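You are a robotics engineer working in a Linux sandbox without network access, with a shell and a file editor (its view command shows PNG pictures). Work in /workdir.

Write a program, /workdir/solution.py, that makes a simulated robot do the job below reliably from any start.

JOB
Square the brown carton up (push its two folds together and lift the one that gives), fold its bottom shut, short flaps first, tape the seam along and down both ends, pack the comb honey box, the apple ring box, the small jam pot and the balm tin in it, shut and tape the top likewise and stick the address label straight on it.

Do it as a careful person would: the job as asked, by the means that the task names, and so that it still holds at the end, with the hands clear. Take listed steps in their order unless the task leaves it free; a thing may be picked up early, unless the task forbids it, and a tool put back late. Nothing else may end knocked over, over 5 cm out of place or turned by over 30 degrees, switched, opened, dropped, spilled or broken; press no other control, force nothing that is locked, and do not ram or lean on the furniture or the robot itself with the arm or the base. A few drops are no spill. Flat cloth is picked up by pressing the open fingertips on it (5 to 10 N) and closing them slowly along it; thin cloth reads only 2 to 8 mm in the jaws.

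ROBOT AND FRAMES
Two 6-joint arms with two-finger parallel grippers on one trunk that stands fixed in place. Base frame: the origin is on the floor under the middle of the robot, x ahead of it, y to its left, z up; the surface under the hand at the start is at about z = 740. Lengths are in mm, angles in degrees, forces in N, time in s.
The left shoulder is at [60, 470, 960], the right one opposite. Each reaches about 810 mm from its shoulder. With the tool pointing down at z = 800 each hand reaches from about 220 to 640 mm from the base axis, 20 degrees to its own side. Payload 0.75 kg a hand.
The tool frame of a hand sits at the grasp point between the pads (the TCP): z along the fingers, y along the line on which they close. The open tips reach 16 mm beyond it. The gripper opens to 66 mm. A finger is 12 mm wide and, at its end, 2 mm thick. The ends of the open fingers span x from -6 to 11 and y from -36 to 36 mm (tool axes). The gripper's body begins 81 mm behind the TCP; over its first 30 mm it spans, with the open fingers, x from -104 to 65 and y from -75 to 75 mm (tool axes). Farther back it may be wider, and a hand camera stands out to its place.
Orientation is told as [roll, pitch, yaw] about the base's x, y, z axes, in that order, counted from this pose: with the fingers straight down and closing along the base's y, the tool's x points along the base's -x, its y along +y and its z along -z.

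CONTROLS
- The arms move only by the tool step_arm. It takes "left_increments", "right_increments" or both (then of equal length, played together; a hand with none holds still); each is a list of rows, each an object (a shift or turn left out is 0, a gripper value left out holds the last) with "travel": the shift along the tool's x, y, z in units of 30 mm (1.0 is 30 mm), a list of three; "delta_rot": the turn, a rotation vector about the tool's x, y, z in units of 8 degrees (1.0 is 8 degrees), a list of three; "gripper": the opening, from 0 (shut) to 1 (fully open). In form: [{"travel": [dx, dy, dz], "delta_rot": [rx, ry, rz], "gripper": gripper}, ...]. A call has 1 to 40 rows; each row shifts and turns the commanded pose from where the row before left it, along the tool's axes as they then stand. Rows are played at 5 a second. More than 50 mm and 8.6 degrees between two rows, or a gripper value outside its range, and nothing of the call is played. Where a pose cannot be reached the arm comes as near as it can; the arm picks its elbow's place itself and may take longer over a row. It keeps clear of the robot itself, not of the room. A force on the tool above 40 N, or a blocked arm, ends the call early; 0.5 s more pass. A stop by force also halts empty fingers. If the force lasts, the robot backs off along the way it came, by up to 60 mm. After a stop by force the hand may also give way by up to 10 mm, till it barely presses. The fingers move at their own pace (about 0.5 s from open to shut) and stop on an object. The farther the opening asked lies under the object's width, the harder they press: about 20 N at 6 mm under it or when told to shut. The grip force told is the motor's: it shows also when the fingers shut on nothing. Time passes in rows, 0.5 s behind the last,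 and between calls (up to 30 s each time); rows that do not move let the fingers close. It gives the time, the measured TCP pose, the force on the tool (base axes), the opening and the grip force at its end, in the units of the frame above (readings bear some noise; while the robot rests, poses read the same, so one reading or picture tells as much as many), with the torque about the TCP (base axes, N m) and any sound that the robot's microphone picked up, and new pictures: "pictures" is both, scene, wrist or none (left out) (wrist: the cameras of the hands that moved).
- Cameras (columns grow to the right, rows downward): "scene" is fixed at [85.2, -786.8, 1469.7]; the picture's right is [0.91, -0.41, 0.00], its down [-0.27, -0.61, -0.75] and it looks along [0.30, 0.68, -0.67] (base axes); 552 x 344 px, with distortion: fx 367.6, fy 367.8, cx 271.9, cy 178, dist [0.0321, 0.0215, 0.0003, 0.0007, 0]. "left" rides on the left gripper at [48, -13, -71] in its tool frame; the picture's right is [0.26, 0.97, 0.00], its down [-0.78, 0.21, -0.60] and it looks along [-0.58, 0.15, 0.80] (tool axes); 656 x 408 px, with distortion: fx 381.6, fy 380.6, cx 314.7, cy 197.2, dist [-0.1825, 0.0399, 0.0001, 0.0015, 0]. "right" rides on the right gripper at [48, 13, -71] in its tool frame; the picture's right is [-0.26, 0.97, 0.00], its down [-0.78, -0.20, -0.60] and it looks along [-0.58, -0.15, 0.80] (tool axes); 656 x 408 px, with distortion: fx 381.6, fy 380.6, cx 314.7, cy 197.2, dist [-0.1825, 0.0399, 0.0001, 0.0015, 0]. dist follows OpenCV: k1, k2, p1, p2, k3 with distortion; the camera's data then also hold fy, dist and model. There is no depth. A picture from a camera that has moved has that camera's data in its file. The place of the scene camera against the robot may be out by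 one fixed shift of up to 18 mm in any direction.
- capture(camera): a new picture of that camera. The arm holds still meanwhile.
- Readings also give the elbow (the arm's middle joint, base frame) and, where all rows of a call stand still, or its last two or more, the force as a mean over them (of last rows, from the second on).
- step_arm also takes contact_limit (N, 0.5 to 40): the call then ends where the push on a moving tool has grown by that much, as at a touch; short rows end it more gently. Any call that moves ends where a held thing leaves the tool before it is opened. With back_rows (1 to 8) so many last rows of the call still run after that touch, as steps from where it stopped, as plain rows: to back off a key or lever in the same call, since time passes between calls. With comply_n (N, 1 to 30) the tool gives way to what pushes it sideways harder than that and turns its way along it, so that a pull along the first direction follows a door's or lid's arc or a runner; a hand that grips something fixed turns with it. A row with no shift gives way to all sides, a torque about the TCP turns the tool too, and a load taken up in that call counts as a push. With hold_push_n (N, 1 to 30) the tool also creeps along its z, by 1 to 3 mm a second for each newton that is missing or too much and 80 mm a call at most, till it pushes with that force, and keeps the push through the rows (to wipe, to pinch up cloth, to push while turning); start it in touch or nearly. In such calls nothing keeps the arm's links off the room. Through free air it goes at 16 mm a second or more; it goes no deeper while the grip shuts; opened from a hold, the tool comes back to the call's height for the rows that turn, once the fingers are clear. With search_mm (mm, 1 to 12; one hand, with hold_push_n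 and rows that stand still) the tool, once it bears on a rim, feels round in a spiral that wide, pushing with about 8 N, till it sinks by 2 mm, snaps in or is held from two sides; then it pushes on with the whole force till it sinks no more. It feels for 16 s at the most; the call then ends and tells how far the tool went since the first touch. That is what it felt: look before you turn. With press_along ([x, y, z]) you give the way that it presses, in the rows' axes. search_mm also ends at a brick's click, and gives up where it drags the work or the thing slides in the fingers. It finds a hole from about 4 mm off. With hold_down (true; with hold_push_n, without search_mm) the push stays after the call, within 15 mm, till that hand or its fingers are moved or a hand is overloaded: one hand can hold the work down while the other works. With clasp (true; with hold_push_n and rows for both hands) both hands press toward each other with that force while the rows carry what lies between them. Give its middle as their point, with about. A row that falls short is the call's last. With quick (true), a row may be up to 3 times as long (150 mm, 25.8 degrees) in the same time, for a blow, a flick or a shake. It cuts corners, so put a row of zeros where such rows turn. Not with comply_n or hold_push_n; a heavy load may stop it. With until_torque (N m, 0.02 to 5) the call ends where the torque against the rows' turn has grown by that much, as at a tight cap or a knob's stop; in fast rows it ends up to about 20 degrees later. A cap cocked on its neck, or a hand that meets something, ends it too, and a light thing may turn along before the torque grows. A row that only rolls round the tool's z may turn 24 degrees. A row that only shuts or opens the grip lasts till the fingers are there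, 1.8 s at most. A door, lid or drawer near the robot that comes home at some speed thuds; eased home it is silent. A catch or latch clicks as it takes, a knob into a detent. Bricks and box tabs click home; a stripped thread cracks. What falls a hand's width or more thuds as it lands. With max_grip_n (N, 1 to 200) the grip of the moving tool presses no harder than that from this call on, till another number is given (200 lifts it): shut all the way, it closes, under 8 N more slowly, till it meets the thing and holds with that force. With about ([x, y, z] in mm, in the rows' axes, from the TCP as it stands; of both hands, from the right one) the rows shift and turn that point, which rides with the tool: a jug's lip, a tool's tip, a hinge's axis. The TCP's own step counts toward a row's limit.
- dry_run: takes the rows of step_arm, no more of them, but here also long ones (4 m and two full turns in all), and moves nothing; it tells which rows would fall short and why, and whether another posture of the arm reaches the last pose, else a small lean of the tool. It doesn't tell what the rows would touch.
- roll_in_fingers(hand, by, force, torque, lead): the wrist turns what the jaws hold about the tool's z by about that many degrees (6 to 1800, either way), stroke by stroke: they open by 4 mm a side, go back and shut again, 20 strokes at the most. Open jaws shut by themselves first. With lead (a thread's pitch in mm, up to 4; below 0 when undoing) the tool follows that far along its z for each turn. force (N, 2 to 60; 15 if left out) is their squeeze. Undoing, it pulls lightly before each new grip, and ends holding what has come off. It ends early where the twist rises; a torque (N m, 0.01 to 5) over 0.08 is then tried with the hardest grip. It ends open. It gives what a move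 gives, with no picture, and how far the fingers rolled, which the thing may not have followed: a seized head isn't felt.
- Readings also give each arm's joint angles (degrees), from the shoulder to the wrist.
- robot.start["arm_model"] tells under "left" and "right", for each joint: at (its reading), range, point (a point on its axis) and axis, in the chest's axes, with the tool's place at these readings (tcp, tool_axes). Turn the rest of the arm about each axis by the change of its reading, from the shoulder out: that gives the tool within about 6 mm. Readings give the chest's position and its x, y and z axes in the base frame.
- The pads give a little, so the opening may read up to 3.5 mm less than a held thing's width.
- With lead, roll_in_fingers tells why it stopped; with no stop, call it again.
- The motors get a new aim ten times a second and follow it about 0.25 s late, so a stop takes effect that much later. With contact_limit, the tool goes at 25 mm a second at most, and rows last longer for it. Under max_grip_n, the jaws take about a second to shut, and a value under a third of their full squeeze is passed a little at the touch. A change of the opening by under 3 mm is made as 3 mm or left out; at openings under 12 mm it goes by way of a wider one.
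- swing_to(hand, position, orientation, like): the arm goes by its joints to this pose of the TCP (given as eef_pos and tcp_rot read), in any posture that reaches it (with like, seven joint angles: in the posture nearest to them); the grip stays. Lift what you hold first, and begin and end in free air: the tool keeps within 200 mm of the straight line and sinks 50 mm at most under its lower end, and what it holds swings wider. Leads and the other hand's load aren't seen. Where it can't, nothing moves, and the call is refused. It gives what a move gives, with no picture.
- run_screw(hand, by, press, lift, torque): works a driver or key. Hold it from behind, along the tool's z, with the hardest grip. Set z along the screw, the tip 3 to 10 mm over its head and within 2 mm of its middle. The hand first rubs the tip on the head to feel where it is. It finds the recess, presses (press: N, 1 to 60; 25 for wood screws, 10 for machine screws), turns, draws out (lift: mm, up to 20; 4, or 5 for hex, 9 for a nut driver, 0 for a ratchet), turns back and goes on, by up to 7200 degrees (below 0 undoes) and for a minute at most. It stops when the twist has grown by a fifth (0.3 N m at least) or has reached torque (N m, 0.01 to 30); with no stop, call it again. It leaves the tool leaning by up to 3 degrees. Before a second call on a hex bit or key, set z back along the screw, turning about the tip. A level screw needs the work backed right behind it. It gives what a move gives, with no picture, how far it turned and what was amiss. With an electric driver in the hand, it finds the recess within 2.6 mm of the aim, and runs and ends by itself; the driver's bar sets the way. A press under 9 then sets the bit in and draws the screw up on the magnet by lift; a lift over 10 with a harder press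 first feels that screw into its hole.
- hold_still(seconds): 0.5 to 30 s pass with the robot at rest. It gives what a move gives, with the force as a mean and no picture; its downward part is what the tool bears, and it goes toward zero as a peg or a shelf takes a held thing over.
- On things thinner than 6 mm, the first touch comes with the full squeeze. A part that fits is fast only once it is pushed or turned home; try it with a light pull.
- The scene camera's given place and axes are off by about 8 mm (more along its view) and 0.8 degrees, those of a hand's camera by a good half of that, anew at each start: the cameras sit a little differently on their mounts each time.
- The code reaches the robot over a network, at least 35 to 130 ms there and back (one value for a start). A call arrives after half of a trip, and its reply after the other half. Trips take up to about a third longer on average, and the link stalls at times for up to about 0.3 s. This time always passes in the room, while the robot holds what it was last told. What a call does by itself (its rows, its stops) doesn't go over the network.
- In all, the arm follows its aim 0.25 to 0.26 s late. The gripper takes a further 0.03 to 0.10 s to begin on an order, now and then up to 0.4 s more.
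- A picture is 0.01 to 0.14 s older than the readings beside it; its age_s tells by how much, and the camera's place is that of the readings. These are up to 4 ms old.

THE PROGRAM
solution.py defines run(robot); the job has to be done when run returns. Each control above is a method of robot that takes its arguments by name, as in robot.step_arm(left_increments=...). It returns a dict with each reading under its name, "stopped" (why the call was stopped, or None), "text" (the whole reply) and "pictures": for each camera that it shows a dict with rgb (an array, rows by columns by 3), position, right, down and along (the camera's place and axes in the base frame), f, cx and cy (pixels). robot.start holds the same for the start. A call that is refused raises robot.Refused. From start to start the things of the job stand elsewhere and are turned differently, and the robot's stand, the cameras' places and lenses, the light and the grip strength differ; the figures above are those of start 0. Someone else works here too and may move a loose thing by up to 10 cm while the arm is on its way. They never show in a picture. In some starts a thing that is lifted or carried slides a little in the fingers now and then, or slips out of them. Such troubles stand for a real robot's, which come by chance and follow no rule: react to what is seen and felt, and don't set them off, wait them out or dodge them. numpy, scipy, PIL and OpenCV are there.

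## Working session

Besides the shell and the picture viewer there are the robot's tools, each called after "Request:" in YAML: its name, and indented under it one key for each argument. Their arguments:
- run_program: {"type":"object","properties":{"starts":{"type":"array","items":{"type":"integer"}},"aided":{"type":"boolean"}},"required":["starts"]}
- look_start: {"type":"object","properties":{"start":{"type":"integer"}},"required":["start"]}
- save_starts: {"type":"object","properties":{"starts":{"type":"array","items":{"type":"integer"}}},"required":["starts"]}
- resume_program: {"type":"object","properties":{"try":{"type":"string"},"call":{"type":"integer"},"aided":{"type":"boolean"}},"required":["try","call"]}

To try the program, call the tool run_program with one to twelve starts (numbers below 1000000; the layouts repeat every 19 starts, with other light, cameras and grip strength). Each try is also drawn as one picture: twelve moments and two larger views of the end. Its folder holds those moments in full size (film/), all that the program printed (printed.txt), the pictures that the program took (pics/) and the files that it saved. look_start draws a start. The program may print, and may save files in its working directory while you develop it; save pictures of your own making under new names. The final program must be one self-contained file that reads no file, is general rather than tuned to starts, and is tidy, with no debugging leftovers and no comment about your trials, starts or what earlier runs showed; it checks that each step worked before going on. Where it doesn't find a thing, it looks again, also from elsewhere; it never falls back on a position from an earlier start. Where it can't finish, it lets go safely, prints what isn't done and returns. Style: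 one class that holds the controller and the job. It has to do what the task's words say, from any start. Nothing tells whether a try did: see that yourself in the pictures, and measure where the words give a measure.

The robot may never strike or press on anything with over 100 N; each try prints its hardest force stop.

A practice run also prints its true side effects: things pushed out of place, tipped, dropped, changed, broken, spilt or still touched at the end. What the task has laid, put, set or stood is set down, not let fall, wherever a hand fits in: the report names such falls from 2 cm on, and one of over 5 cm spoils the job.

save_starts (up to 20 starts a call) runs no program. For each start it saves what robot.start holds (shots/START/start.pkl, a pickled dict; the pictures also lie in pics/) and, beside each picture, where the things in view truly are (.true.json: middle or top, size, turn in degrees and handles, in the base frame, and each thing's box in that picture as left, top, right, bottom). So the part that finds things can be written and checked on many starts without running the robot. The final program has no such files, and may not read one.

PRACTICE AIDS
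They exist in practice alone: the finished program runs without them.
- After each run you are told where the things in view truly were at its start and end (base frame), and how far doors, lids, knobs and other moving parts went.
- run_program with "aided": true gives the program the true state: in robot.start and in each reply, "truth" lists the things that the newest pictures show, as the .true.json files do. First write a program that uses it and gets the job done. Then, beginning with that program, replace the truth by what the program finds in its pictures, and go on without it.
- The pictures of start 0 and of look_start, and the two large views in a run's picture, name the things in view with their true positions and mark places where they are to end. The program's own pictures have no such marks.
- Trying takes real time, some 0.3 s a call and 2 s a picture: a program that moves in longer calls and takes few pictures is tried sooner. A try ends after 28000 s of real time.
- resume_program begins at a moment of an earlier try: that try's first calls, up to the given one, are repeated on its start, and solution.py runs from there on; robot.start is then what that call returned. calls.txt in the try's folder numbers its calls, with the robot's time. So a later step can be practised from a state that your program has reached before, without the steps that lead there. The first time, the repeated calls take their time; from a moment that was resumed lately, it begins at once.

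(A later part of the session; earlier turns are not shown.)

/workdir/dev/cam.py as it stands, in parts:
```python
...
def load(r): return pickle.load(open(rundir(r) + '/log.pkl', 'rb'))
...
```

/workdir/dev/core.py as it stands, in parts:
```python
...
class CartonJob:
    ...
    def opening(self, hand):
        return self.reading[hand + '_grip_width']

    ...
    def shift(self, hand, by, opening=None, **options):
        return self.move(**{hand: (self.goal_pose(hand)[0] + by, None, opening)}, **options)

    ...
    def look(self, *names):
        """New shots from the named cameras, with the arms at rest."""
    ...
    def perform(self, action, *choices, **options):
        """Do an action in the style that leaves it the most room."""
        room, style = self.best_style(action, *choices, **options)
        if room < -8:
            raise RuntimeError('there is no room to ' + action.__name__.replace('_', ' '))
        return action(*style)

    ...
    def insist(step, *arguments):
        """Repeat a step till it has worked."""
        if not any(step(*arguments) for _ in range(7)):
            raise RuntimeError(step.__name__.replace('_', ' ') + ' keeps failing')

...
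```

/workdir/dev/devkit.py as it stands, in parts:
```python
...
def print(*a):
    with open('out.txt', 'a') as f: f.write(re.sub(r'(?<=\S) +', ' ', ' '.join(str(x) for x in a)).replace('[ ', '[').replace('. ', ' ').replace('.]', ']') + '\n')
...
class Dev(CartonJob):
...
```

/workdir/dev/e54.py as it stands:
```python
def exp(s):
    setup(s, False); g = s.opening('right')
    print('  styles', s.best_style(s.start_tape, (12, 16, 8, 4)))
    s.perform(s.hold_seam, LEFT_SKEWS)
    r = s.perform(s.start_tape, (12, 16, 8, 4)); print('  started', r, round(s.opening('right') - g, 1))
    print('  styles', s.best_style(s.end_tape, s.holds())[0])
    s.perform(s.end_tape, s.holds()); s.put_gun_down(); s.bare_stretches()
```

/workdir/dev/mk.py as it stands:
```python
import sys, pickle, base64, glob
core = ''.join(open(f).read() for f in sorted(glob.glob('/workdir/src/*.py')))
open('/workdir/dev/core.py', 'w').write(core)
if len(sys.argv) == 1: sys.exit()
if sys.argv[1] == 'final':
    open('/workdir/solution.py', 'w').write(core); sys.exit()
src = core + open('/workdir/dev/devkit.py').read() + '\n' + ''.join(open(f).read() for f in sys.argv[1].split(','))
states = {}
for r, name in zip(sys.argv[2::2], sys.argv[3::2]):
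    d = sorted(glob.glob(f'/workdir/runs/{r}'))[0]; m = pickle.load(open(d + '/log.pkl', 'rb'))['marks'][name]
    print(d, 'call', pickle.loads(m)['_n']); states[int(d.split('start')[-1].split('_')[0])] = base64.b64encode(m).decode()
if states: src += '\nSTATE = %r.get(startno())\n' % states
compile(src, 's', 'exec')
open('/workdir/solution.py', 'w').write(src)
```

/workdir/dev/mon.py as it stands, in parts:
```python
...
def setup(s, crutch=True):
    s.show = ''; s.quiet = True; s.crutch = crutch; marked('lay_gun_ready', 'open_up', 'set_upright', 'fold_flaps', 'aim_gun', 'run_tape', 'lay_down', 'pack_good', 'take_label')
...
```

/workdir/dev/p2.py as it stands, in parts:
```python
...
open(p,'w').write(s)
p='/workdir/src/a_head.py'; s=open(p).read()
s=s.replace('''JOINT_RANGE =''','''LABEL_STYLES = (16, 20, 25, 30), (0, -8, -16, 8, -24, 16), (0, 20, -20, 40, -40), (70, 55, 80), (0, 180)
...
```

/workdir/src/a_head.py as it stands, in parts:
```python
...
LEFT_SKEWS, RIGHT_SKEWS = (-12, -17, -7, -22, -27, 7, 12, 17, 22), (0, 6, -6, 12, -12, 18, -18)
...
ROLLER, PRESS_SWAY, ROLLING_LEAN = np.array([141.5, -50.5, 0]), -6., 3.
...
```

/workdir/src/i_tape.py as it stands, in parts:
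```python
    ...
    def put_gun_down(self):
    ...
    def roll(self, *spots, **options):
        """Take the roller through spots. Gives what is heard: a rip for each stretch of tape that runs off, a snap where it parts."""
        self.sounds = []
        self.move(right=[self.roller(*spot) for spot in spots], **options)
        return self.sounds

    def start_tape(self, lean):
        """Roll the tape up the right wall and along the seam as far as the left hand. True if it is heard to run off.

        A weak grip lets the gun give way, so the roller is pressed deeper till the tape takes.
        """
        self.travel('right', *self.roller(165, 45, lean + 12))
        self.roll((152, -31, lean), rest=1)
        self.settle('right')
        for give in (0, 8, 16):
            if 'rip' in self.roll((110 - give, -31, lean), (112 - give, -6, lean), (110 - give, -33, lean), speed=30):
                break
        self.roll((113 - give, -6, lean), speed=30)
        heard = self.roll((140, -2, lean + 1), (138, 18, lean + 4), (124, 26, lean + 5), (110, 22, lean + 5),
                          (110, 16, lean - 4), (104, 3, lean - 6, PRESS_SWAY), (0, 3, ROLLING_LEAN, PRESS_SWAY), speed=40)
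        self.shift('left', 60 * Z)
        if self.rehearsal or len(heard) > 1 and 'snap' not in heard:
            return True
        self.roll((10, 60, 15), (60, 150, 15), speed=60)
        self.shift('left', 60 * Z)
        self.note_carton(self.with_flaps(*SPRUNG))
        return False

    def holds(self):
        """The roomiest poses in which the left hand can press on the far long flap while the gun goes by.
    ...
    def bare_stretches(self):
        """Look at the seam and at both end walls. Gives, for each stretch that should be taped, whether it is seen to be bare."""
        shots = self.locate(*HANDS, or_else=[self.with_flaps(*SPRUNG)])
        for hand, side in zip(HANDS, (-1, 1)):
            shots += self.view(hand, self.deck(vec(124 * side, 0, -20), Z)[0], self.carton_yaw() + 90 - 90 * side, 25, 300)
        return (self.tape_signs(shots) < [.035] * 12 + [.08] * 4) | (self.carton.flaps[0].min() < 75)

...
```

Request:
resume_program:
  try: "082_start149"
  call: 125
  aided: true

```text
start 149: the program ran to its end; ended at 490 s after 36 calls; force stops 0; side effects: none; picture: runs/083_start149/film.png
truly, at the start (base frame, mm): brown carton middle [313.0, -171.0, 742.0], turned -65.0 degrees; comb honey box middle [233.0, 55.0, 755.0], turned -85.0 degrees; brown carton inside top [272.0, -190.0, 828.0], turned -65.0 degrees; apple ring box middle [361.0, 55.0, 758.0], turned -58.0 degrees; small jam pot middle [253.0, 255.0, 759.0], turned -74.0 degrees; balm tin middle [235.0, 157.0, 753.0], turned 151.0 degrees; address label middle [525.0, 159.0, 815.0], turned -89.0 degrees; brown carton left wall middle [298.0, -139.0, 749.0], turned to 2.0 degrees (shut 90.0, open 0.0); brown carton left top flap middle [379.0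, -101.0, 749.0], turned to 0.0 degrees (shut 90.0, open 0.0); brown carton left bottom flap middle [216.0, -177.0, 749.0], turned to 0.0 degrees (shut 90.0, open 0.0); brown carton front top flap middle [398.0, -131.0, 742.0], turned to 0.0 degrees (shut 90.0, open 0.0); brown carton front bottom flap middle [228.0, -211.0, 742.0], turned to 0.0 degrees (shut 90.0, open 0.0); label feeder middle [551.0, 160.0, 777.0], turned -89.0 degrees; brown carton back wall middle [385.0, -324.0, 752.0], turned to 178.0 degrees (shut 90.0, open 0.0); brown carton back top flap middle [470.0, -284.0, 752.0], turned to 0.0 degrees (shut 90.0, open 0.0); brown carton back bottom flap middle [300.0, -364.0, 752.0], turned to 0.0 degrees (shut 90.0, open 0.0)
truly, at the end (base frame, mm): brown carton middle [285.0, -235.0, 876.0], turned -65.0 degrees; comb honey box middle [233.0, 55.0, 755.0], turned -85.0 degrees; brown carton inside top [363.0, -199.0, 921.0], turned -65.0 degrees; apple ring box middle [361.0, 55.0, 758.0], turned -58.0 degrees; small jam pot middle [253.0, 255.0, 759.0], turned -74.0 degrees; balm tin middle [235.0, 157.0, 753.0], turned 151.0 degrees; address label middle [525.0, 159.0, 815.0], turned -89.0 degrees; brown carton right wall middle [415.0, -310.0, 876.0], turned to 89.3 degrees (shut 90.0, open 0.0); brown carton left wall middle [312.0, -89.0, 876.0], turned to 89.3 degrees (shut 90.0, open 0.0); red tape gun middle [498.0, -610.0, 769.0], turned 11.0 degrees; brown carton left bottom flap middle [330.0, -128.0, 923.0], turned to 89.9 degrees (shut 90.0, open 0.0); brown carton right bottom flap middle [397.0, -271.0, 923.0], turned to 89.9 degrees (shut 90.0, open 0.0); brown carton right top flap middle [415.0, -310.0, 787.0], turned to 0.1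 degrees (shut 90.0, open 0.0); brown carton left top flap middle [312.0, -89.0, 787.0], turned to -0.1 degrees (shut 90.0, open 0.0); brown carton front bottom flap middle [324.0, -217.0, 927.0], turned to 90.2 degrees (shut 90.0, open 0.0); brown carton back bottom flap middle [404.0, -182.0, 927.0], turned to 90.2 degrees (shut 90.0, open 0.0)
truly, parts that move: brown carton left wall turns from 90 (shut) to 0 (open) degrees: 2 at the start, 2 to 135 on the way, 89.3 at the end; brown carton left top flap turns from 90 (shut) to 0 (open) degrees: 0 at the start, -0.1 to 0 on the way, -0.1 at the end; brown carton left bottom flap turns from 90 (shut) to 0 (open) degrees: 0 at the start, 0 to 98.1 on the way, 89.9 at the end; brown carton front top flap turns from 90 (shut) to 0 (open) degrees: 0 at the start, -4 to 3.4 on the way, 1.4 at the end; brown carton front bottom flap turns from 90 (shut) to 0 (open) degrees: 0 at the start, -0.1 to 90.3 on the way, 90.2 at the end; brown carton back wall turns from 90 (shut) to 0 (open) degrees: 178 at the start, 45 to 178 on the way, 90.7 at the end; brown carton back top flap turns from 90 (shut) to 0 (open) degrees: 0 at the start, -1.5 to 6.4 on the way, 0.2 at the end; brown carton back bottom flap turns from 90 (shut) to 0 (open) degrees: 0 at the start, -2.3 to 90.3 on the way, 90.2 at the end
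```

```bash
cd /workdir/runs; cat 083_start149/out.txt | cut -c1-400; cd ../dev; python3 - <<'EOF'
import pickle
for r in ('079_start133', '079_start141', '080_start42', '082_start145'):
    D = pickle.load(open(f'/workdir/runs/{r}/log.pkl', 'rb')); print(r, [(k, pickle.loads(v)['_n']) for k, v in D['marks'].items() if k.startswith('aim_gun')])
EOF
grep "^  tape\|lags" ../runs/079_start133/out.txt ../runs/079_start141/out.txt | cut -c1-250
```

```text
  styles (np.float64(8.496534997451079), [16])
  started True -0.1
  styles 14.44610954890274
  lags 0,2,1 12,3,7r 8,-1,-0 2,9,14rrr 1,1,0rrr -12,0,-1 -11,8,20S -12,13,25 -14,12,25rSrS -12,12,24 -15,15,22rS -4,3,0 -3,1,-1
  gun in hand [7 3 6] [-87 -9 5] g 21.9 
  keeps [6 -6 -0] [-88 -20 0]
#159 carton [360 -202] y-65 sq89 275/385 241/359
  tape 30 30 31 31 31 31 31 32 31 31 31 31 33 32 21 21
079_start133 [('aim_gun', 119), ('aim_gun2', 172), ('aim_gun3', 222), ('aim_gun4', 493)]
079_start141 [('aim_gun', 118), ('aim_gun2', 163), ('aim_gun3', 212), ('aim_gun4', 465)]
080_start42 [('aim_gun', 146), ('aim_gun2', 399)]
082_start145 [('aim_gun', 131), ('aim_gun2', 371)]
../runs/079_start133/out.txt:  lags -3,2,1 13,3,7 15,4,7rr 9,1,1 9,7,13rr 4,4,13rrrr 1,5,12r 10,8,24r 12,11,20r 12,11,21 -2,1,-2S -4,2,-0
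../runs/079_start133/out.txt:  tape 30 30 31 31 31 31 31 31 31 31 31 30 -0 -0 22 20
../runs/079_start133/out.txt:  lags -2,3,2 12,3,5r 8,-1,-3 9,7,13rr 6,4,11rrrr 3,4,9r 10,9,23r 11,10,22r 12,11,20 -4,2,-2S -3,1,-1
../runs/079_start133/out.txt:  tape 30 30 31 31 31 31 31 32 30 30 31 30 0 0 22 21
../runs/079_start133/out.txt:  lags -1,3,0 14,3,6r 10,-0,-1 10,9,13rr 6,5,11rrrr 5,5,10r 11,9,22r 12,10,20 11,10,19 -1,2,-2S -2,2,0
../runs/079_start133/out.txt:  tape 31 30 31 31 31 31 32 31 30 30 30 30 -0 0 23 21
../runs/079_start133/out.txt:  lags -2,8,2 14,4,4r 10,2,-2r 5,12,10rrr -1,3,-2rrr -9,1,-5 -11,18,22S -12,15,21 -15,12,17rSrS
../runs/079_start133/out.txt:  lags -2,4,-4 -5,5,-2
../runs/079_start133/out.txt:  tape 30 30 30 32 31 31 32 31 31 31 31 33 29 29 24 24
../runs/079_start141/out.txt:  lags -2,1,2 15,3,6r 8,0,0 6,8,14rrr -3,-0,1rrr -10,-1,-3r -14,9,19S -3,2,-0 -2,2,0
../runs/079_start141/out.txt:  tape 30 31 31 32 33 32 33 33 31 32 31 31 34 0 24 22
../runs/079_start141/out.txt:  lags -1,2,2 13,0,7 16,3,7 14,2,8 8,-0,2 10,7,14rr 5,4,10rrrrr 1,3,9r 8,8,22r 15,9,24r 16,12,26 -3,0,-1S -4,-0,1
../runs/079_start141/out.txt:  tape 29 30 32 32 32 32 33 33 32 31 32 32 34 0 21 19
../runs/079_start141/out.txt:  lags 0,2,1 13,2,6 15,2,7r 7,0,0 10,8,13rr 5,3,9rrrr 3,4,8r 10,8,20r 12,9,20 12,11,20 -2,1,-1S -3,-1,-0
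../runs/079_start141/out.txt:  tape 29 31 31 32 32 32 32 32 31 32 32 32 34 1 23 21
../runs/079_start141/out.txt:  lags -1,3,3 12,4,5r 8,1,-1r 6,11,15rrr -2,0,1rrr -8,1,-2 -12,17,26S -15,15,25rS -16,12,20rSrSrS
../runs/079_start141/out.txt:  lags -0,1,-3 -2,3,-1
../runs/079_start141/out.txt:  tape 30 31 32 33 33 33 33 32 33 33 33 33 31 31 21 19
```

```bash
cd /workdir/dev; python3 mk.py mon.py,e54.py 079_start133 aim_gun; (nohup python3 flow.py > flow_out.txt 2>&1 &)
```

```text
/workdir/runs/079_start133 call 119
```

Request:
resume_program:
  try: "079_start133"
  call: 119
  aided: true

```text
start 133: the program ran to its end; ended at 450 s after 38 calls; force stops 0; side effects: none; picture: runs/084_start133/film.png
truly, at the start (base frame, mm): brown carton middle [358.0, -195.0, 742.0], turned -90.0 degrees; comb honey box middle [294.0, -3.0, 755.0], turned -97.0 degrees; brown carton inside top [313.0, -195.0, 828.0], turned -90.0 degrees; apple ring box middle [444.0, 189.0, 758.0], turned 153.0 degrees; small jam pot middle [253.0, 130.0, 759.0], turned -90.0 degrees; balm tin middle [337.0, 169.0, 753.0], turned -168.0 degrees; address label middle [503.0, 50.0, 815.0], turned -90.0 degrees; brown carton left wall middle [358.0, -160.0, 749.0], turned to 2.0 degrees (shut 90.0, open 0.0); brown carton back wall middle [358.0, -365.0, 752.0], turned to 178.0 degrees (shut 90.0, open 0.0); brown carton front top flap middle [452.0, -195.0, 742.0], turned to 0.0 degrees (shut 90.0, open 0.0); brown carton left top flap middle [448.0, -160.0, 749.0], turned to 0.0 degrees (shut 90.0, open 0.0); brown carton back top flap middle [452.0, -365.0, 752.0], turned to 0.0 degrees (shut 90.0, open 0.0); brown carton front bottom flap middle [264.0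, -195.0, 742.0], turned to 0.0 degrees (shut 90.0, open 0.0); brown carton left bottom flap middle [268.0, -160.0, 749.0], turned to 0.0 degrees (shut 90.0, open 0.0); brown carton back bottom flap middle [264.0, -365.0, 752.0], turned to 0.0 degrees (shut 90.0, open 0.0); label feeder middle [529.0, 50.0, 777.0], turned -90.0 degrees
truly, at the end (base frame, mm): brown carton middle [283.0, -225.0, 876.0], turned -69.0 degrees; comb honey box middle [378.0, 47.0, 755.0], turned -98.0 degrees; brown carton inside top [364.0, -193.0, 921.0], turned -69.0 degrees; apple ring box middle [444.0, 189.0, 758.0], turned 153.0 degrees; small jam pot middle [253.0, 130.0, 759.0], turned -90.0 degrees; balm tin middle [337.0, 169.0, 753.0], turned -168.0 degrees; address label middle [503.0, 50.0, 815.0], turned -90.0 degrees; brown carton left wall middle [320.0, -81.0, 876.0], turned to 89.1 degrees (shut 90.0, open 0.0); brown carton right wall middle [409.0, -308.0, 876.0], turned to 89.1 degrees (shut 90.0, open 0.0); brown carton left bottom flap middle [335.0, -121.0, 923.0], turned to 90.0 degrees (shut 90.0, open 0.0); brown carton right bottom flap middle [394.0, -267.0, 923.0], turned to 90.0 degrees (shut 90.0, open 0.0); red tape gun middle [399.0, -628.0, 769.0], turned 9.0 degrees; brown carton right top flap middle [409.0, -308.0, 787.0], turned to 0.0 degrees (shut 90.0, open 0.0); brown carton left top flap middle [320.0, -81.0, 787.0], turned to -0.0 degrees (shut 90.0, open 0.0); brown carton front bottom flap middle [323.0, -209.0, 927.0], turned to 90.2 degrees (shut 90.0, open 0.0); brown carton back bottom flap middle [406.0, -180.0, 927.0], turned to 90.2 degrees (shut 90.0, open 0.0)
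truly, parts that move: brown carton left wall turns from 90 (shut) to 0 (open) degrees: 2 at the start, 2 to 135 on the way, 89.1 at the end; brown carton back wall turns from 90 (shut) to 0 (open) degrees: 178 at the start, 45 to 178 on the way, 90.9 at the end; brown carton front top flap turns from 90 (shut) to 0 (open) degrees: 0 at the start, -3.7 to 3.3 on the way, -1.4 at the end; brown carton left top flap turns from 90 (shut) to 0 (open) degrees: 0 at the start, 0 to 0 on the way, -0 at the end; brown carton back top flap turns from 90 (shut) to 0 (open) degrees: 0 at the start, 0 to 2 on the way, 1.6 at the end; brown carton front bottom flap turns from 90 (shut) to 0 (open) degrees: 0 at the start, 0 to 90.3 on the way, 90.2 at the end; brown carton left bottom flap turns from 90 (shut) to 0 (open) degrees: 0 at the start, 0 to 94.5 on the way, 90 at the end; brown carton back bottom flap turns from 90 (shut) to 0 (open) degrees: 0 at the start, -2.9 to 90.3 on the way, 90.2 at the end
```

```bash
cd /workdir/runs; cat 084_start133/out.txt | cut -c1-400; cat ../dev/flow_out.txt
```

```text
  styles (np.float64(12.868333095990806), [16])
  started True 4.9
  styles 15.15665962057912
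  lags -4,2,2 13,4,6 13,4,7r 9,0,-1 6,11,17rr 5,9,16rrrrr 2,9,23 3,22,46 9,16,25r 10,7,17 9,8,19 10,9,18 -3,3,5S -4,2,-1 -3,1,-1
  gun in hand [-5 1 18] [-92 -16 -16] g 21.8 
  keeps [4 2 -0] [-89 -16 2]
#155 carton [371 -190] y-68 sq89 328/360 261/335
  tape 0 31 31 31 31 31 31 31 31 31 30 31 -0 -0 22 20
0: nudge end_tape=1 [shut_and_tape_top: apart=-5@end_tape] 24s
1: slide[ 480 -635   15] nudge slide[ 485 -576    9] 23s
2: slide[ 380 -610   15] drag:carton[45.  0.  0.][8.] nudge slide[ 372 -594    0] 45s
3: drag:carton[45. 30.  0.][0.] nudge 40s
4: slide[ 430 -610   15] nudge slide[ 418 -436   15] 24s
5: nudge 27s
6: nudge [shut_and_tape_top: apart=-5@end_tape] 23s
7: slide[ 480 -610   15] nudge slide[ 529 -510    0] 24s
8: slide[ 405 -635   15] nudge slide[ 511 -505    5] 27s
9: nudge 23s
10: slide[ 380 -635    5] drag:carton[-30.   0.   0.][6.] nudge slide[ 374 -497    5] 35s
11: slide[ 380 -610   15] drag:carton[15.  0.  0.][0.] nudge slide[ 380 -512   -6] 50s
12: slide[ 380 -610   15] drag:carton[45.  0.  0.][0.] nudge slide[ 360 -529   10] 50s
13: slide[ 380 -610   15] nudge slide[ 392 -476   10] 25s
14: slide[ 380 -660    5] drag:carton[45.  0.  0.][-8.] nudge slide[ 354 -590   14] 58s
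15: drag:carton[-30.   0.   0.][6.] nudge 45s
16: drag:carton[60. 30.  0.][-13.] nudge drag:comb honey box[ 30. -18.   0.][] 61s
17: drag:carton[90. 60.  0.][-21.] nudge end_tape=1 54s
18: nudge drag:apple ring box[-30.  18.   0.][] end_tape=1 [shut_and_tape_top: apart=-5@end_tape] 29s
```

```bash
cd /workdir/dev; grep " aim " ../runs/079_start133/out.txt ../runs/079_start141/out.txt | cut -c1-160; python3 - <<'EOF'
p='/workdir/src/i_tape.py'; s=open(p).read()
old=s[s.index("        heard = self.roll((140, -2"):s.index("        self.shift('left', 60 * Z)\n        if self.rehearsal or len")]
new='''        heard = self.roll((140, -2, lean + 1), (138, 18, lean + 4), (124, 26, lean + 5), (100, 26, lean + 3), (66, 22, 10),
                          *((along, 3, ROLLING_LEAN, PRESS_SWAY) for along in (66, 102, 0)), speed=40)
'''
s=s.replace(old,new)
s=s.replace("""        A weak grip lets the gun give way, so the roller is pressed deeper till the tape takes.
""","""        A weak grip lets the gun give way, so the roller is pressed deeper till the tape takes. It lands well inside the
        edge and rolls back to it, since catching on the edge would pry the gun round in the jaws.
""")
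open(p,'w').write(s)
p='/workdir/src/a_head.py'; s=open(p).read()
s=s.replace("-6., 3.","-6., 6.")
open(p,'w').write(s)
EOF
sed -i "s/setup(s, False); g = /setup(s, False); s.look('scene', 'left', 'right'); g = /" e54.py; ./try.sh mon.py,e54.py 079_start133 aim_gun
```

```text
../runs/079_start133/out.txt:  #119 aim [4 2 5] [-1 -1 1] seen [50 11 104] true [57 14 99] [53 90 53 90]
../runs/079_start133/out.txt:  #172 aim [4 2 4] [-0 -2 1] seen [52 15 107] true [59 16 102] [90 90 90 90]
../runs/079_start133/out.txt:  #222 aim [5 2 3] [0 -1 1] seen [54 10 105] true [60 10 100] [90 90 90 90]
../runs/079_start133/out.txt:  #493 aim [0 1 3] [-1 0 0] seen [57 5 99] true [63 6 100] [54 90 52 90]
../runs/079_start141/out.txt:  #118 aim [1 1 2] [0 -0 -0] seen [56 3 102] true [59 5 99] [53 90 51 90]
../runs/079_start141/out.txt:  #163 aim [3 3 2] [1 -1 1] seen [52 5 104] true [62 5 98] [90 90 90 90]
../runs/079_start141/out.txt:  #212 aim [2 2 4] [1 -4 1] seen [52 17 104] true [60 19 98] [90 90 90 90]
../runs/079_start141/out.txt:  #465 aim [1 1 8] [-1 -4 0] seen [60 22 102] true [63 24 100] [53 90 52 90]
/workdir/runs/079_start133 call 119
  styles (np.float64(8.712523381141153), [16])
  started True -19.1
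  styles 15.15665962057912
  tape 100 100 100 100 100 100 100 100 100 100 100 100 100 100 100 100
```

Request:
resume_program:
  try: "079_start133"
  call: 119
  aided: true

```text
start 133: the program ran to its end; ended at 451 s after 38 calls; force stops 0; side effects: none; picture: runs/085_start133/film.png
truly, at the start (base frame, mm): brown carton middle [358.0, -195.0, 742.0], turned -90.0 degrees; comb honey box middle [294.0, -3.0, 755.0], turned -97.0 degrees; brown carton inside top [313.0, -195.0, 828.0], turned -90.0 degrees; apple ring box middle [444.0, 189.0, 758.0], turned 153.0 degrees; small jam pot middle [253.0, 130.0, 759.0], turned -90.0 degrees; balm tin middle [337.0, 169.0, 753.0], turned -168.0 degrees; address label middle [503.0, 50.0, 815.0], turned -90.0 degrees; brown carton left wall middle [358.0, -160.0, 749.0], turned to 2.0 degrees (shut 90.0, open 0.0); brown carton back wall middle [358.0, -365.0, 752.0], turned to 178.0 degrees (shut 90.0, open 0.0); brown carton front top flap middle [452.0, -195.0, 742.0], turned to 0.0 degrees (shut 90.0, open 0.0); brown carton left top flap middle [448.0, -160.0, 749.0], turned to 0.0 degrees (shut 90.0, open 0.0); brown carton back top flap middle [452.0, -365.0, 752.0], turned to 0.0 degrees (shut 90.0, open 0.0); brown carton front bottom flap middle [264.0, -195.0, 742.0], turned to 0.0 degrees (shut 90.0, open 0.0); brown carton left bottom flap middle [268.0, -160.0, 749.0], turned to 0.0 degrees (shut 90.0, open 0.0); brown carton back bottom flap middle [264.0, -365.0, 752.0], turned to 0.0 degrees (shut 90.0, open 0.0); label feeder middle [529.0, 50.0, 777.0], turned -90.0 degrees
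truly, at the end (base frame, mm): brown carton middle [283.0, -228.0, 876.0], turned -69.0 degrees; comb honey box middle [378.0, 47.0, 755.0], turned -98.0 degrees; brown carton inside top [364.0, -197.0, 921.0], turned -69.0 degrees; apple ring box middle [444.0, 189.0, 758.0], turned 153.0 degrees; small jam pot middle [253.0, 130.0, 759.0], turned -90.0 degrees; balm tin middle [337.0, 169.0, 753.0], turned -168.0 degrees; address label middle [503.0, 50.0, 815.0], turned -90.0 degrees; brown carton right wall middle [409.0, -312.0, 876.0], turned to 89.3 degrees (shut 90.0, open 0.0); brown carton left wall middle [321.0, -84.0, 876.0], turned to 89.3 degrees (shut 90.0, open 0.0); brown carton right bottom flap middle [393.0, -271.0, 923.0], turned to 89.9 degrees (shut 90.0, open 0.0); brown carton left bottom flap middle [336.0, -125.0, 923.0], turned to 89.9 degrees (shut 90.0, open 0.0); red tape gun middle [394.0, -629.0, 769.0], turned 9.0 degrees; brown carton right top flap middle [408.0, -312.0, 787.0], turned to 0.0 degrees (shut 90.0, open 0.0); brown carton left top flap middle [321.0, -84.0, 787.0], turned to -0.0 degrees (shut 90.0, open 0.0); brown carton front bottom flap middle [324.0, -213.0, 927.0], turned to 90.2 degrees (shut 90.0, open 0.0); brown carton back bottom flap middle [406.0, -183.0, 927.0], turned to 90.2 degrees (shut 90.0, open 0.0)
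truly, parts that move: brown carton left wall turns from 90 (shut) to 0 (open) degrees: 2 at the start, 2 to 89.3 on the way, 89.3 at the end; brown carton back wall turns from 90 (shut) to 0 (open) degrees: 178 at the start, 90.7 to 178 on the way, 90.7 at the end; brown carton front top flap turns from 90 (shut) to 0 (open) degrees: 0 at the start, 0 to 1.4 on the way, 1.4 at the end; brown carton left top flap turns from 90 (shut) to 0 (open) degrees: 0 at the start, 0 to 0 on the way, -0 at the end; brown carton back top flap turns from 90 (shut) to 0 (open) degrees: 0 at the start, 0 to 0 on the way, 0 at the end; brown carton front bottom flap turns from 90 (shut) to 0 (open) degrees: 0 at the start, 0 to 90.3 on the way, 90.2 at the end; brown carton left bottom flap turns from 90 (shut) to 0 (open) degrees: 0 at the start, 0 to 90 on the way, 89.9 at the end; brown carton back bottom flap turns from 90 (shut) to 0 (open) degrees: 0 at the start, 0 to 90.3 on the way, 90.2 at the end
```

```bash
cd /workdir/runs; cat 085_start133/out.txt | cut -c1-400
```

```text
  styles (np.float64(8.712523381141153), [16])
  lags -1,2,2 13,1,6r 8,-1,-2 2,8,16Srrr -2,-0,-0S
  started False 0.0
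  styles 11.985448974798999
  lags -2,1,2rr -13,-0,0 -12,9,20rS -13,11,25rS -15,11,24rS -17,11,18rSrS -4,2,-1 -5,1,-2
  gun in hand [1 -1 -4] [-93 -15 -2] g 22.1 
  keeps [1 1 -4] [-93 -15 1]
#155 carton [371 -194] y-68 sq90 266/333 266/333 [64 90 57 90] true[90 90 90 90 1 0 2 0]
  tape 30 31 31 31 0 0 31 32 31 31 31 1 31 30 0 22
```

```bash
cd /workdir/dev; python3 - <<'EOF'
import pickle
D = pickle.load(open('/workdir/runs/085_start133/log.pkl', 'rb'))
for x in D['log']:
    if x['rep'].get('heard'): print(x['n'], x['rep']['heard'], '|', [l for l in x['rep'].get('text', '').split('\n') if 'heard' in l][:1])
EOF
cd ../runs; grep -h "^  lags" 0[78]*/out.txt | awk '{for(i=2;i<=NF;i++){split($i,a,","); if (i>=5 && i<=7 && a[1]<11 && a[3]+0>=9 && a[3]+0<=18 && a[1]>-1){gsub(/[-0-9,]/,"",$i); print $i; break}}}' | sort | uniq -c; grep -l "snap" ../dev/e*.py | head -20; grep -n -i "snap\|part" ../NOTES* ../dev/NOTES* 2>/dev/null | head
```

```text
127 rip | ['heard: rip']
129 snap, rip, rip, rip | ['heard: snap, rip, rip, rip']
131 snap | ['heard: snap']
135 rip, rip | ['heard: rip, rip']
137 rip, snap | ['heard: rip, snap']
138 rip, snap | ['heard: rip, snap']
139 rip, snap | ['heard: rip, snap']
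140 rip, snap, rip, snap | ['heard: rip, snap, rip, snap']
      1 Srrr
     11 rr
     95 rrr
../dev/e46.py
```

```bash
cd /workdir/dev; python3 - <<'EOF'
p='/workdir/src/i_tape.py'; s=open(p).read()
old=s[s.index("        heard = self.roll((140, -2"):s.index("        self.shift('left', 60 * Z)\n        if self.rehearsal or len")]
new='''        heard = self.roll((140, -2, lean + 1), (138, 18, lean + 4), (124, 26, lean + 5), (110, 23, lean + 4), (90, 3, 10, PRESS_SWAY),
                          (106, 3, 10, PRESS_SWAY), (0, 3, ROLLING_LEAN, PRESS_SWAY), speed=40)
        for back in (60, 80):
            if self.opening('right') > gripped + .8:
                self.roll((back, 3, ROLLING_LEAN - 3, PRESS_SWAY), (0, 3, ROLLING_LEAN, PRESS_SWAY), speed=40)
'''
s=s.replace(old,new)
s=s.replace("""        A weak grip lets the gun give way, so the roller is pressed deeper till the tape takes. It lands well inside the
        edge and rolls back to it, since catching on the edge would pry the gun round in the jaws.
        \"\"\"
""","""        A weak grip lets the gun give way, so the roller is pressed deeper till the tape takes. It lands on the flaps on a slant,
        so as not to catch on their edge; should that pry the gun round in the jaws after all, rolling back sets it straight.
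        \"\"\"
        gripped = self.opening('right')
""")
open(p,'w').write(s)
EOF
sed -n '/def start_tape/,/def holds/p' ../src/i_tape.py; cat > e55.py <<'EOF'
def exp(s):
    setup(s, False); s.look('scene', 'left', 'right'); base = Dev.roll
    def roll(s, *spots, **k):
        if s.force_catch: spots = [(112, 0, 12, -6) if x[0] in (90, 106) and x[1] == 3 else x for x in spots]
        r = base(s, *spots, **k)
        if not s.rehearsal: print('   ', spots[-1][:2], r, s.opening('right'))
        return r
    Dev.roll = roll; s.force_catch = False
    s.perform(s.hold_seam, LEFT_SKEWS); print('  started', s.perform(s.start_tape, (12, 16, 8, 4)))
    s.perform(s.end_tape, s.holds()); s.bare_stretches() if 0 else None
    s.put_gun_down(); s.bare_stretches()
    s.force_catch = True; s.insist(s.aim_gun)
    s.perform(s.hold_seam, LEFT_SKEWS); print('  started', s.perform(s.start_tape, (12, 16, 8, 4)))
    s.perform(s.end_tape, s.holds())
EOF
./try.sh mon.py,e55.py 079_start133 aim_gun | grep -v "^    "
```

```text
    def start_tape(self, lean):
        """Roll the tape up the right wall and along the seam as far as the left hand. True if it is heard to run off.

        A weak grip lets the gun give way, so the roller is pressed deeper till the tape takes. It lands on the flaps on a slant,
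        so as not to catch on their edge; should that pry the gun round in the jaws after all, rolling back sets it straight.
        """
        gripped = self.opening('right')
        self.travel('right', *self.roller(165, 45, lean + 12))
        self.roll((152, -31, lean), rest=1)
        self.settle('right')
        for give in (0, 8, 16):
            if 'rip' in self.roll((110 - give, -31, lean), (112 - give, -6, lean), (110 - give, -33, lean), speed=30):
                break
        self.roll((113 - give, -6, lean), speed=30)
        heard = self.roll((140, -2, lean + 1), (138, 18, lean + 4), (124, 26, lean + 5), (110, 23, lean + 4), (90, 3, 10, PRESS_SWAY),
                          (106, 3, 10, PRESS_SWAY), (0, 3, ROLLING_LEAN, PRESS_SWAY), speed=40)
        for back in (60, 80):
            if self.opening('right') > gripped + .8:
                self.roll((back, 3, ROLLING_LEAN - 3, PRESS_SWAY), (0, 3, ROLLING_LEAN, PRESS_SWAY), speed=40)
        self.shift('left', 60 * Z)
        if self.rehearsal or len(heard) > 1 and 'snap' not in heard:
            return True
        self.roll((10, 60, 15), (60, 150, 15), speed=60)
        self.shift('left', 60 * Z)
        self.note_carton(self.with_flaps(*SPRUNG))
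        return False

    def holds(self):
/workdir/runs/079_start133 call 119
  started True
  tape 100 100 100 100 100 100 100 100 100 100 100 100 100 100 100 100
== aim_gun #170 466s cpu5
  started True
```

Request:
resume_program:
  try: "079_start133"
  call: 119
  aided: true

```text
start 133: the program ran to its end; ended at 547 s after 74 calls; force stops 0; side effects: parcel gun is still touched; picture: runs/086_start133/film.png
truly, at the start (base frame, mm): brown carton middle [358.0, -195.0, 742.0], turned -90.0 degrees; comb honey box middle [294.0, -3.0, 755.0], turned -97.0 degrees; brown carton inside top [313.0, -195.0, 828.0], turned -90.0 degrees; apple ring box middle [444.0, 189.0, 758.0], turned 153.0 degrees; small jam pot middle [253.0, 130.0, 759.0], turned -90.0 degrees; balm tin middle [337.0, 169.0, 753.0], turned -168.0 degrees; address label middle [503.0, 50.0, 815.0], turned -90.0 degrees; brown carton left wall middle [358.0, -160.0, 749.0], turned to 2.0 degrees (shut 90.0, open 0.0); brown carton back wall middle [358.0, -365.0, 752.0], turned to 178.0 degrees (shut 90.0, open 0.0); brown carton front top flap middle [452.0, -195.0, 742.0], turned to 0.0 degrees (shut 90.0, open 0.0); brown carton left top flap middle [448.0, -160.0, 749.0], turned to 0.0 degrees (shut 90.0, open 0.0); brown carton back top flap middle [452.0, -365.0, 752.0], turned to 0.0 degrees (shut 90.0, open 0.0); brown carton front bottom flap middle [264.0, -195.0, 742.0], turned to 0.0 degrees (shut 90.0, open 0.0); brown carton left bottom flap middle [268.0, -160.0, 749.0], turned to 0.0 degrees (shut 90.0, open 0.0); brown carton back bottom flap middle [264.0, -365.0, 752.0], turned to 0.0 degrees (shut 90.0, open 0.0); label feeder middle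 [529.0, 50.0, 777.0], turned -90.0 degrees
truly, at the end (base frame, mm): brown carton middle [285.0, -231.0, 876.0], turned -68.0 degrees; comb honey box middle [378.0, 47.0, 755.0], turned -98.0 degrees; brown carton inside top [366.0, -199.0, 921.0], turned -68.0 degrees; apple ring box middle [444.0, 189.0, 758.0], turned 153.0 degrees; small jam pot middle [253.0, 130.0, 759.0], turned -90.0 degrees; balm tin middle [337.0, 169.0, 753.0], turned -168.0 degrees; address label middle [503.0, 50.0, 815.0], turned -90.0 degrees; red tape gun middle [384.0, -249.0, 1205.0], turned -70.0 degrees; brown carton left bottom flap middle [336.0, -127.0, 923.0], turned to 89.9 degrees (shut 90.0, open 0.0); brown carton back bottom flap middle [407.0, -184.0, 927.0], turned to 90.2 degrees (shut 90.0, open 0.0); brown carton left wall middle [321.0, -87.0, 876.0], turned to 89.2 degrees (shut 90.0, open 0.0); brown carton back wall middle [447.0, -168.0, 876.0], turned to 90.8 degrees (shut 90.0, open 0.0); brown carton front bottom flap middle [325.0, -215.0, 927.0], turned to 90.2 degrees (shut 90.0, open 0.0); brown carton right bottom flap middle [396.0, -273.0, 923.0], turned to 89.9 degrees (shut 90.0, open 0.0); brown carton left top flap middle [321.0, -87.0, 787.0], turned to -0.0 degrees (shut 90.0, open 0.0); brown carton right wall middle [412.0, -313.0, 876.0], turned to 89.2 degrees (shut 90.0, open 0.0)
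truly, parts that move: brown carton left wall turns from 90 (shut) to 0 (open) degrees: 2 at the start, 2 to 89.2 on the way, 89.2 at the end; brown carton back wall turns from 90 (shut) to 0 (open) degrees: 178 at the start, 90.8 to 178 on the way, 90.8 at the end; brown carton front top flap turns from 90 (shut) to 0 (open) degrees: 0 at the start, 0 to 1.7 on the way, 1.7 at the end; brown carton left top flap turns from 90 (shut) to 0 (open) degrees: 0 at the start, 0 to 0 on the way, -0 at the end; brown carton back top flap turns from 90 (shut) to 0 (open) degrees: 0 at the start, 0 to 1.3 on the way, 1.3 at the end; brown carton front bottom flap turns from 90 (shut) to 0 (open) degrees: 0 at the start, 0 to 90.3 on the way, 90.2 at the end; brown carton left bottom flap turns from 90 (shut) to 0 (open) degrees: 0 at the start, 0 to 90 on the way, 89.9 at the end; brown carton back bottom flap turns from 90 (shut) to 0 (open) degrees: 0 at the start, 0 to 90.3 on the way, 90.2 at the end
```

```bash
cd /workdir/runs; cat 086_start133/out.txt | cut -c1-300
```

```text
    (152, -31) [] 21.6
    (110, -33) ['rip'] 22.1
    (113, -6) [] 22.1
    (0, 3) ['rip', 'rip', 'rip'] 21.6
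  started True
    (-147, -4) ['rip', 'rip', 'rip'] 21.6
    (-111, -4) [] 22.9
    (-112, -27) ['rip', 'snap'] 23.1
    (-108, -33) ['rip', 'snap'] 23.1
    (-112, -41) ['rip', 'snap'] 22.6
    (-114, -40) ['rip', 'snap', 'rip', 'snap'] 22.4
    (-110, 110) [] 22.1
  lags -2,2,2 12,2,6r 8,-1,-2 3,10,17rrr -2,0,1rrr -12,0,-0 -10,9,21rS -12,12,26rS -15,12,23rS -16,10,20rSrS -2,2,-1 -4,1,-1
    (60, 130) [] 22.1
  gun in hand [1 -1 -4] [-93 -15 -1] g 22.1 
  keeps [1 1 -4] [-93 -16 1]
#155 carton [372 -194] y-68 sq89 318/354 259/335
  tape 30 31 31 31 31 32 32 31 31 31 31 31 31 31 24 23
  #160 find tape gun 0.49 [447 -577 -126] err [43 49 44]
  keeps [4 2 -3] [-90 -16 1]
  gun in hand [4 2 -3] [-90 -15 1] g 21.6 
  #171 aim [1 2 4] [0 -2 1] seen [53 12 101] true [59 12 97] [90 90 90 90]
== aim_gun #171 476s cpu9
    (152, -31) [] 21.6
    (110, -33) ['rip'] 22.1
    (113, -6) [] 22.1
    (0, 3) ['rip', 'rip'] 26.0
    (0, 3) ['rip', 'rip'] 21.8
  started True
    (-147, -4) ['rip', 'rip', 'rip'] 21.6
    (-111, -4) [] 22.9
    (-112, -27) ['rip', 'snap'] 22.9
    (-108, -33) [] 22.9
    (-112, -41) ['rip', 'snap', 'rip', 'snap'] 22.6
    (-114, -40) ['rip', 'snap'] 22.1
    (-110, 110) ['rip', 'snap'] 22.1
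  lags -3,3,-0 13,3,6r 9,-1,-2 8,7,13rr 1,9,15rr -1,0,-1rrr -13,-1,-1 -11,9,20rS -13,12,24 -15,10,21rSrS -18,11,17rS -4,1,-3rS -5,1,1
    (60, 130) [] 22.1
```

```bash
cd /workdir/dev; python3 mk.py; timeout 200 python3 flow.py 5 9; python3 mk.py final; rm -rf ../src_087; cp -r ../src ../src_087; python3 -m pyflakes ../solution.py 2>/dev/null; wc -l ../solution.py; grep -n "print(\|truth\|open(" ../solution.py
```

```text
5: nudge 27s
9: nudge 23s
2103 ../solution.py
1169:    def make_room_to_open(self):
1204:            if cramped(6) and not self.make_room_to_open() and cramped(2):
1701:        print('The tape may not reach down both ends.')
2029:                print(f'The label is {abs(askew):.0f} degrees askew.')
2088:                print(f'The {hand} hand stays where it is: {trouble}')
2098:            print(f'Stopped: {trouble}. Not done:', ', '.join(step.__name__.replace('_', ' ') for step in steps))
```

Request:
run_program:
  starts: [157,158,159,160,161,162,163,164,165,166,167,168]

```text
start 157: the program ran to its end; ended at 1194 s after 420 calls; force stops 0; side effects: none; picture: runs/087_start157/film.png
truly, at the start (base frame, mm): brown carton middle [358.0, -145.0, 742.0], turned -90.0 degrees; comb honey box middle [253.0, 70.0, 755.0], turned -87.0 degrees; brown carton inside top [313.0, -145.0, 828.0], turned -90.0 degrees; apple ring box middle [380.0, 79.0, 758.0], turned 174.0 degrees; small jam pot middle [292.0, 238.0, 759.0], turned 8.0 degrees; balm tin middle [435.0, 207.0, 753.0], turned -171.0 degrees; address label middle [503.0, 100.0, 815.0], turned -90.0 degrees; label feeder middle [529.0, 100.0, 777.0], turned -90.0 degrees; brown carton left wall middle [358.0, -110.0, 749.0], turned to 2.0 degrees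 (shut 90.0, open 0.0); brown carton left top flap middle [448.0, -110.0, 749.0], turned to 0.0 degrees (shut 90.0, open 0.0); brown carton front top flap middle [452.0, -145.0, 742.0], turned to 0.0 degrees (shut 90.0, open 0.0); brown carton back wall middle [358.0, -315.0, 752.0], turned to 178.0 degrees (shut 90.0, open 0.0); brown carton left bottom flap middle [268.0, -110.0, 749.0], turned to 0.0 degrees (shut 90.0, open 0.0); brown carton front bottom flap middle [264.0, -145.0, 742.0], turned to 0.0 degrees (shut 90.0, open 0.0); brown carton back top flap middle [452.0, -315.0, 752.0], turned to 0.0 degrees (shut 90.0, open 0.0); brown carton back bottom flap middle [264.0, -315.0, 752.0], turned to 0.0 degrees (shut 90.0, open 0.0)
truly, at the end (base frame, mm): brown carton middle [447.0, -170.0, 792.0], turned -72.0 degrees; address label middle [409.0, -186.0, 845.0], turned -162.0 degrees; brown carton right top flap middle [389.0, -276.0, 839.0], turned to 89.9 degrees (shut 90.0, open 0.0); brown carton back top flap middle [325.0, -218.0, 843.0], turned to 90.2 degrees (shut 90.0, open 0.0); brown carton front top flap middle [406.0, -184.0, 843.0], turned to 90.2 degrees (shut 90.0, open 0.0); brown carton right wall middle [404.0, -317.0, 792.0], turned to 87.7 degrees (shut 90.0, open 0.0); brown carton left top flap middle [342.0, -126.0, 839.0], turned to 89.9 degrees (shut 90.0, open 0.0); brown carton back wall middle [284.0, -232.0, 792.0], turned to 92.3 degrees (shut 90.0, open 0.0); label feeder middle [529.0, 100.0, 777.0], turned -90.0 degrees; brown carton left wall middle [327.0, -86.0, 792.0], turned to 87.7 degrees (shut 90.0, open 0.0); red tape gun middle [400.0, -582.0, 769.0], turned 9.0 degrees
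truly, parts that move: brown carton left wall turns from 90 (shut) to 0 (open) degrees: 2 at the start, 2 to 135 on the way, 87.7 at the end; brown carton left top flap turns from 90 (shut) to 0 (open) degrees: 0 at the start, 0 to 94.7 on the way, 89.9 at the end; brown carton front top flap turns from 90 (shut) to 0 (open) degrees: 0 at the start, -3.7 to 90.2 on the way, 90.2 at the end; brown carton back wall turns from 90 (shut) to 0 (open) degrees: 178 at the start, 45 to 178 on the way, 92.3 at the end; brown carton left bottom flap turns from 90 (shut) to 0 (open) degrees: 0 at the start, 0 to 96.4 on the way, 89.7 at the end; brown carton front bottom flap turns from 90 (shut) to 0 (open) degrees: 0 at the start, -1.1 to 90.3 on the way, 90 at the end; brown carton back top flap turns from 90 (shut) to 0 (open) degrees: 0 at the start, -0.2 to 90.3 on the way, 90.2 at the end; brown carton back bottom flap turns from 90 (shut) to 0 (open) degrees: 0 at the start, -2.2 to 90.3 on the way, 90 at the end

start 158: the program ran to its end; ended at 1115 s after 394 calls; force stops 0; side effects: none; picture: runs/087_start158/film.png
truly, at the start (base frame, mm): brown carton middle [360.0, -194.0, 742.0], turned -96.0 degrees; comb honey box middle [378.0, 58.0, 755.0], turned -106.0 degrees; brown carton inside top [315.0, -189.0, 828.0], turned -96.0 degrees; apple ring box middle [258.0, 269.0, 758.0], turned 93.0 degrees; small jam pot middle [231.0, -19.0, 759.0], turned -93.0 degrees; balm tin middle [225.0, 62.0, 753.0], turned 27.0 degrees; address label middle [506.0, 46.0, 815.0], turned -61.0 degrees; label feeder middle [529.0, 59.0, 777.0], turned -61.0 degrees; brown carton back top flap middle [435.0, -373.0, 752.0], turned to 0.0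 degrees (shut 90.0, open 0.0); brown carton right top flap middle [427.0, -407.0, 745.0], turned to -0.0 degrees (shut 90.0, open 0.0); brown carton back wall middle [342.0, -363.0, 752.0], turned to 178.0 degrees (shut 90.0, open 0.0); brown carton right wall middle [338.0, -398.0, 745.0], turned to 2.0 degrees (shut 90.0, open 0.0); brown carton left wall middle [364.0, -159.0, 749.0], turned to 2.0 degrees (shut 90.0, open 0.0); leaflet middle [678.0, -306.0, 873.0], turned -94.0 degrees; brown carton left bottom flap middle [274.0, -149.0, 749.0], turned to 0.0 degrees (shut 90.0, open 0.0); brown carton left top flap middle [453.0, -168.0, 749.0], turned to 0.0 degrees (shut 90.0, open 0.0)
truly, at the end (base frame, mm): brown carton middle [444.0, -162.0, 792.0], turned -70.0 degrees; address label middle [403.0, -175.0, 845.0], turned -160.0 degrees; brown carton right top flap middle [389.0, -268.0, 839.0], turned to 89.9 degrees (shut 90.0, open 0.0); brown carton back top flap middle [323.0, -211.0, 843.0], turned to 90.2 degrees (shut 90.0, open 0.0); brown carton front top flap middle [403.0, -177.0, 843.0], turned to 90.2 degrees (shut 90.0, open 0.0); brown carton right wall middle [405.0, -309.0, 792.0], turned to 88.6 degrees (shut 90.0, open 0.0); brown carton back wall middle [282.0, -227.0, 792.0], turned to 91.4 degrees (shut 90.0, open 0.0); brown carton left top flap middle [336.0, -120.0, 839.0], turned to 89.9 degrees (shut 90.0, open 0.0); label feeder middle [529.0, 59.0, 777.0], turned -61.0 degrees; brown carton left wall middle [320.0, -80.0, 792.0], turned to 88.6 degrees (shut 90.0, open 0.0); leaflet middle [678.0, -306.0, 873.0], turned -94.0 degrees
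truly, parts that move: brown carton back top flap turns from 90 (shut) to 0 (open) degrees: 0 at the start, -3.4 to 90.3 on the way, 90.2 at the end; brown carton right top flap turns from 90 (shut) to 0 (open) degrees: -0 at the start, -0 to 94.5 on the way, 89.9 at the end; brown carton back wall turns from 90 (shut) to 0 (open) degrees: 178 at the start, 45 to 178 on the way, 91.4 at the end; brown carton right wall turns from 90 (shut) to 0 (open) degrees: 2 at the start, 2 to 122.9 on the way, 88.6 at the end; brown carton left wall turns from 90 (shut) to 0 (open) degrees: 2 at the start, 2 to 135 on the way, 88.6 at the end; brown carton left bottom flap turns from 90 (shut) to 0 (open) degrees: 0 at the start, 0 to 94.1 on the way, 89.7 at the end; brown carton left top flap turns from 90 (shut) to 0 (open) degrees: 0 at the start, 0 to 91.4 on the way, 89.9 at the end; brown carton back bottom flap turns from 90 (shut) to 0 (open) degrees: 0 at the start, -3.9 to 90.3 on the way, 90 at the end

start 159: the program ran to its end; ended at 1549 s after 570 calls; force stops 0; side effects: none; picture: runs/087_start159/film.png
truly, at the start (base frame, mm): brown carton middle [470.0, -139.0, 742.0], turned -98.0 degrees; comb honey box middle [339.0, 100.0, 755.0], turned -120.0 degrees; brown carton inside top [425.0, -133.0, 828.0], turned -98.0 degrees; apple ring box middle [471.0, 123.0, 758.0], turned 76.0 degrees; small jam pot middle [416.0, 277.0, 759.0], turned 4.0 degrees; balm tin middle [597.0, 286.0, 753.0], turned -86.0 degrees; address label middle [659.0, 148.0, 815.0], turned -121.0 degrees; brown carton left bottom flap middle [385.0, -92.0, 749.0], turned to 0.0 degrees (shut 90.0, open 0.0); brown carton front bottom flap middle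 [377.0, -127.0, 742.0], turned to 0.0 degrees (shut 90.0, open 0.0); brown carton left wall middle [474.0, -104.0, 749.0], turned to 2.0 degrees (shut 90.0, open 0.0); brown carton back bottom flap middle [354.0, -295.0, 752.0], turned to 0.0 degrees (shut 90.0, open 0.0); label feeder middle [681.0, 134.0, 777.0], turned -121.0 degrees; brown carton back wall middle [447.0, -308.0, 752.0], turned to 178.0 degrees (shut 90.0, open 0.0); brown carton left top flap middle [563.0, -116.0, 749.0], turned to 0.0 degrees (shut 90.0, open 0.0); brown carton front top flap middle [563.0, -152.0, 742.0], turned to 0.0 degrees (shut 90.0, open 0.0)
truly, at the end (base frame, mm): brown carton middle [449.0, -149.0, 792.0], turned -62.0 degrees; address label middle [410.0, -165.0, 845.0], turned -152.0 degrees; brown carton right top flap middle [409.0, -259.0, 839.0], turned to 89.9 degrees (shut 90.0, open 0.0); brown carton back top flap middle [334.0, -210.0, 843.0], turned to 90.2 degrees (shut 90.0, open 0.0); brown carton front top flap middle [411.0, -169.0, 843.0], turned to 90.2 degrees (shut 90.0, open 0.0); brown carton right wall middle [429.0, -297.0, 792.0], turned to 89.8 degrees (shut 90.0, open 0.0); brown carton back wall middle [296.0, -230.0, 792.0], turned to 90.2 degrees (shut 90.0, open 0.0); brown carton left top flap middle [336.0, -120.0, 839.0], turned to 89.9 degrees (shut 90.0, open 0.0); brown carton left wall middle [316.0, -82.0, 792.0], turned to 89.8 degrees (shut 90.0, open 0.0); red tape gun middle [535.0, -512.0, 769.0], turned 0.0 degrees
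truly, parts that move: brown carton left bottom flap turns from 90 (shut) to 0 (open) degrees: 0 at the start, 0 to 99.6 on the way, 89.7 at the end; brown carton front bottom flap turns from 90 (shut) to 0 (open) degrees: 0 at the start, 0 to 90.3 on the way, 90 at the end; brown carton left wall turns from 90 (shut) to 0 (open) degrees: 2 at the start, 2 to 135 on the way, 89.8 at the end; brown carton back bottom flap turns from 90 (shut) to 0 (open) degrees: 0 at the start, -2.1 to 90.3 on the way, 90 at the end; brown carton back wall turns from 90 (shut) to 0 (open) degrees: 178 at the start, 45 to 178 on the way, 90.2 at the end; brown carton left top flap turns from 90 (shut) to 0 (open) degrees: 0 at the start, 0 to 91.1 on the way, 89.9 at the end; brown carton front top flap turns from 90 (shut) to 0 (open) degrees: 0 at the start, -2.6 to 90.3 on the way, 90.2 at the end; brown carton back top flap turns from 90 (shut) to 0 (open) degrees: 0 at the start, 0 to 90.3 on the way, 90.2 at the end

start 160: the program ran to its end; ended at 1334 s after 487 calls; force stops 0; side effects: none; picture: runs/087_start160/film.png
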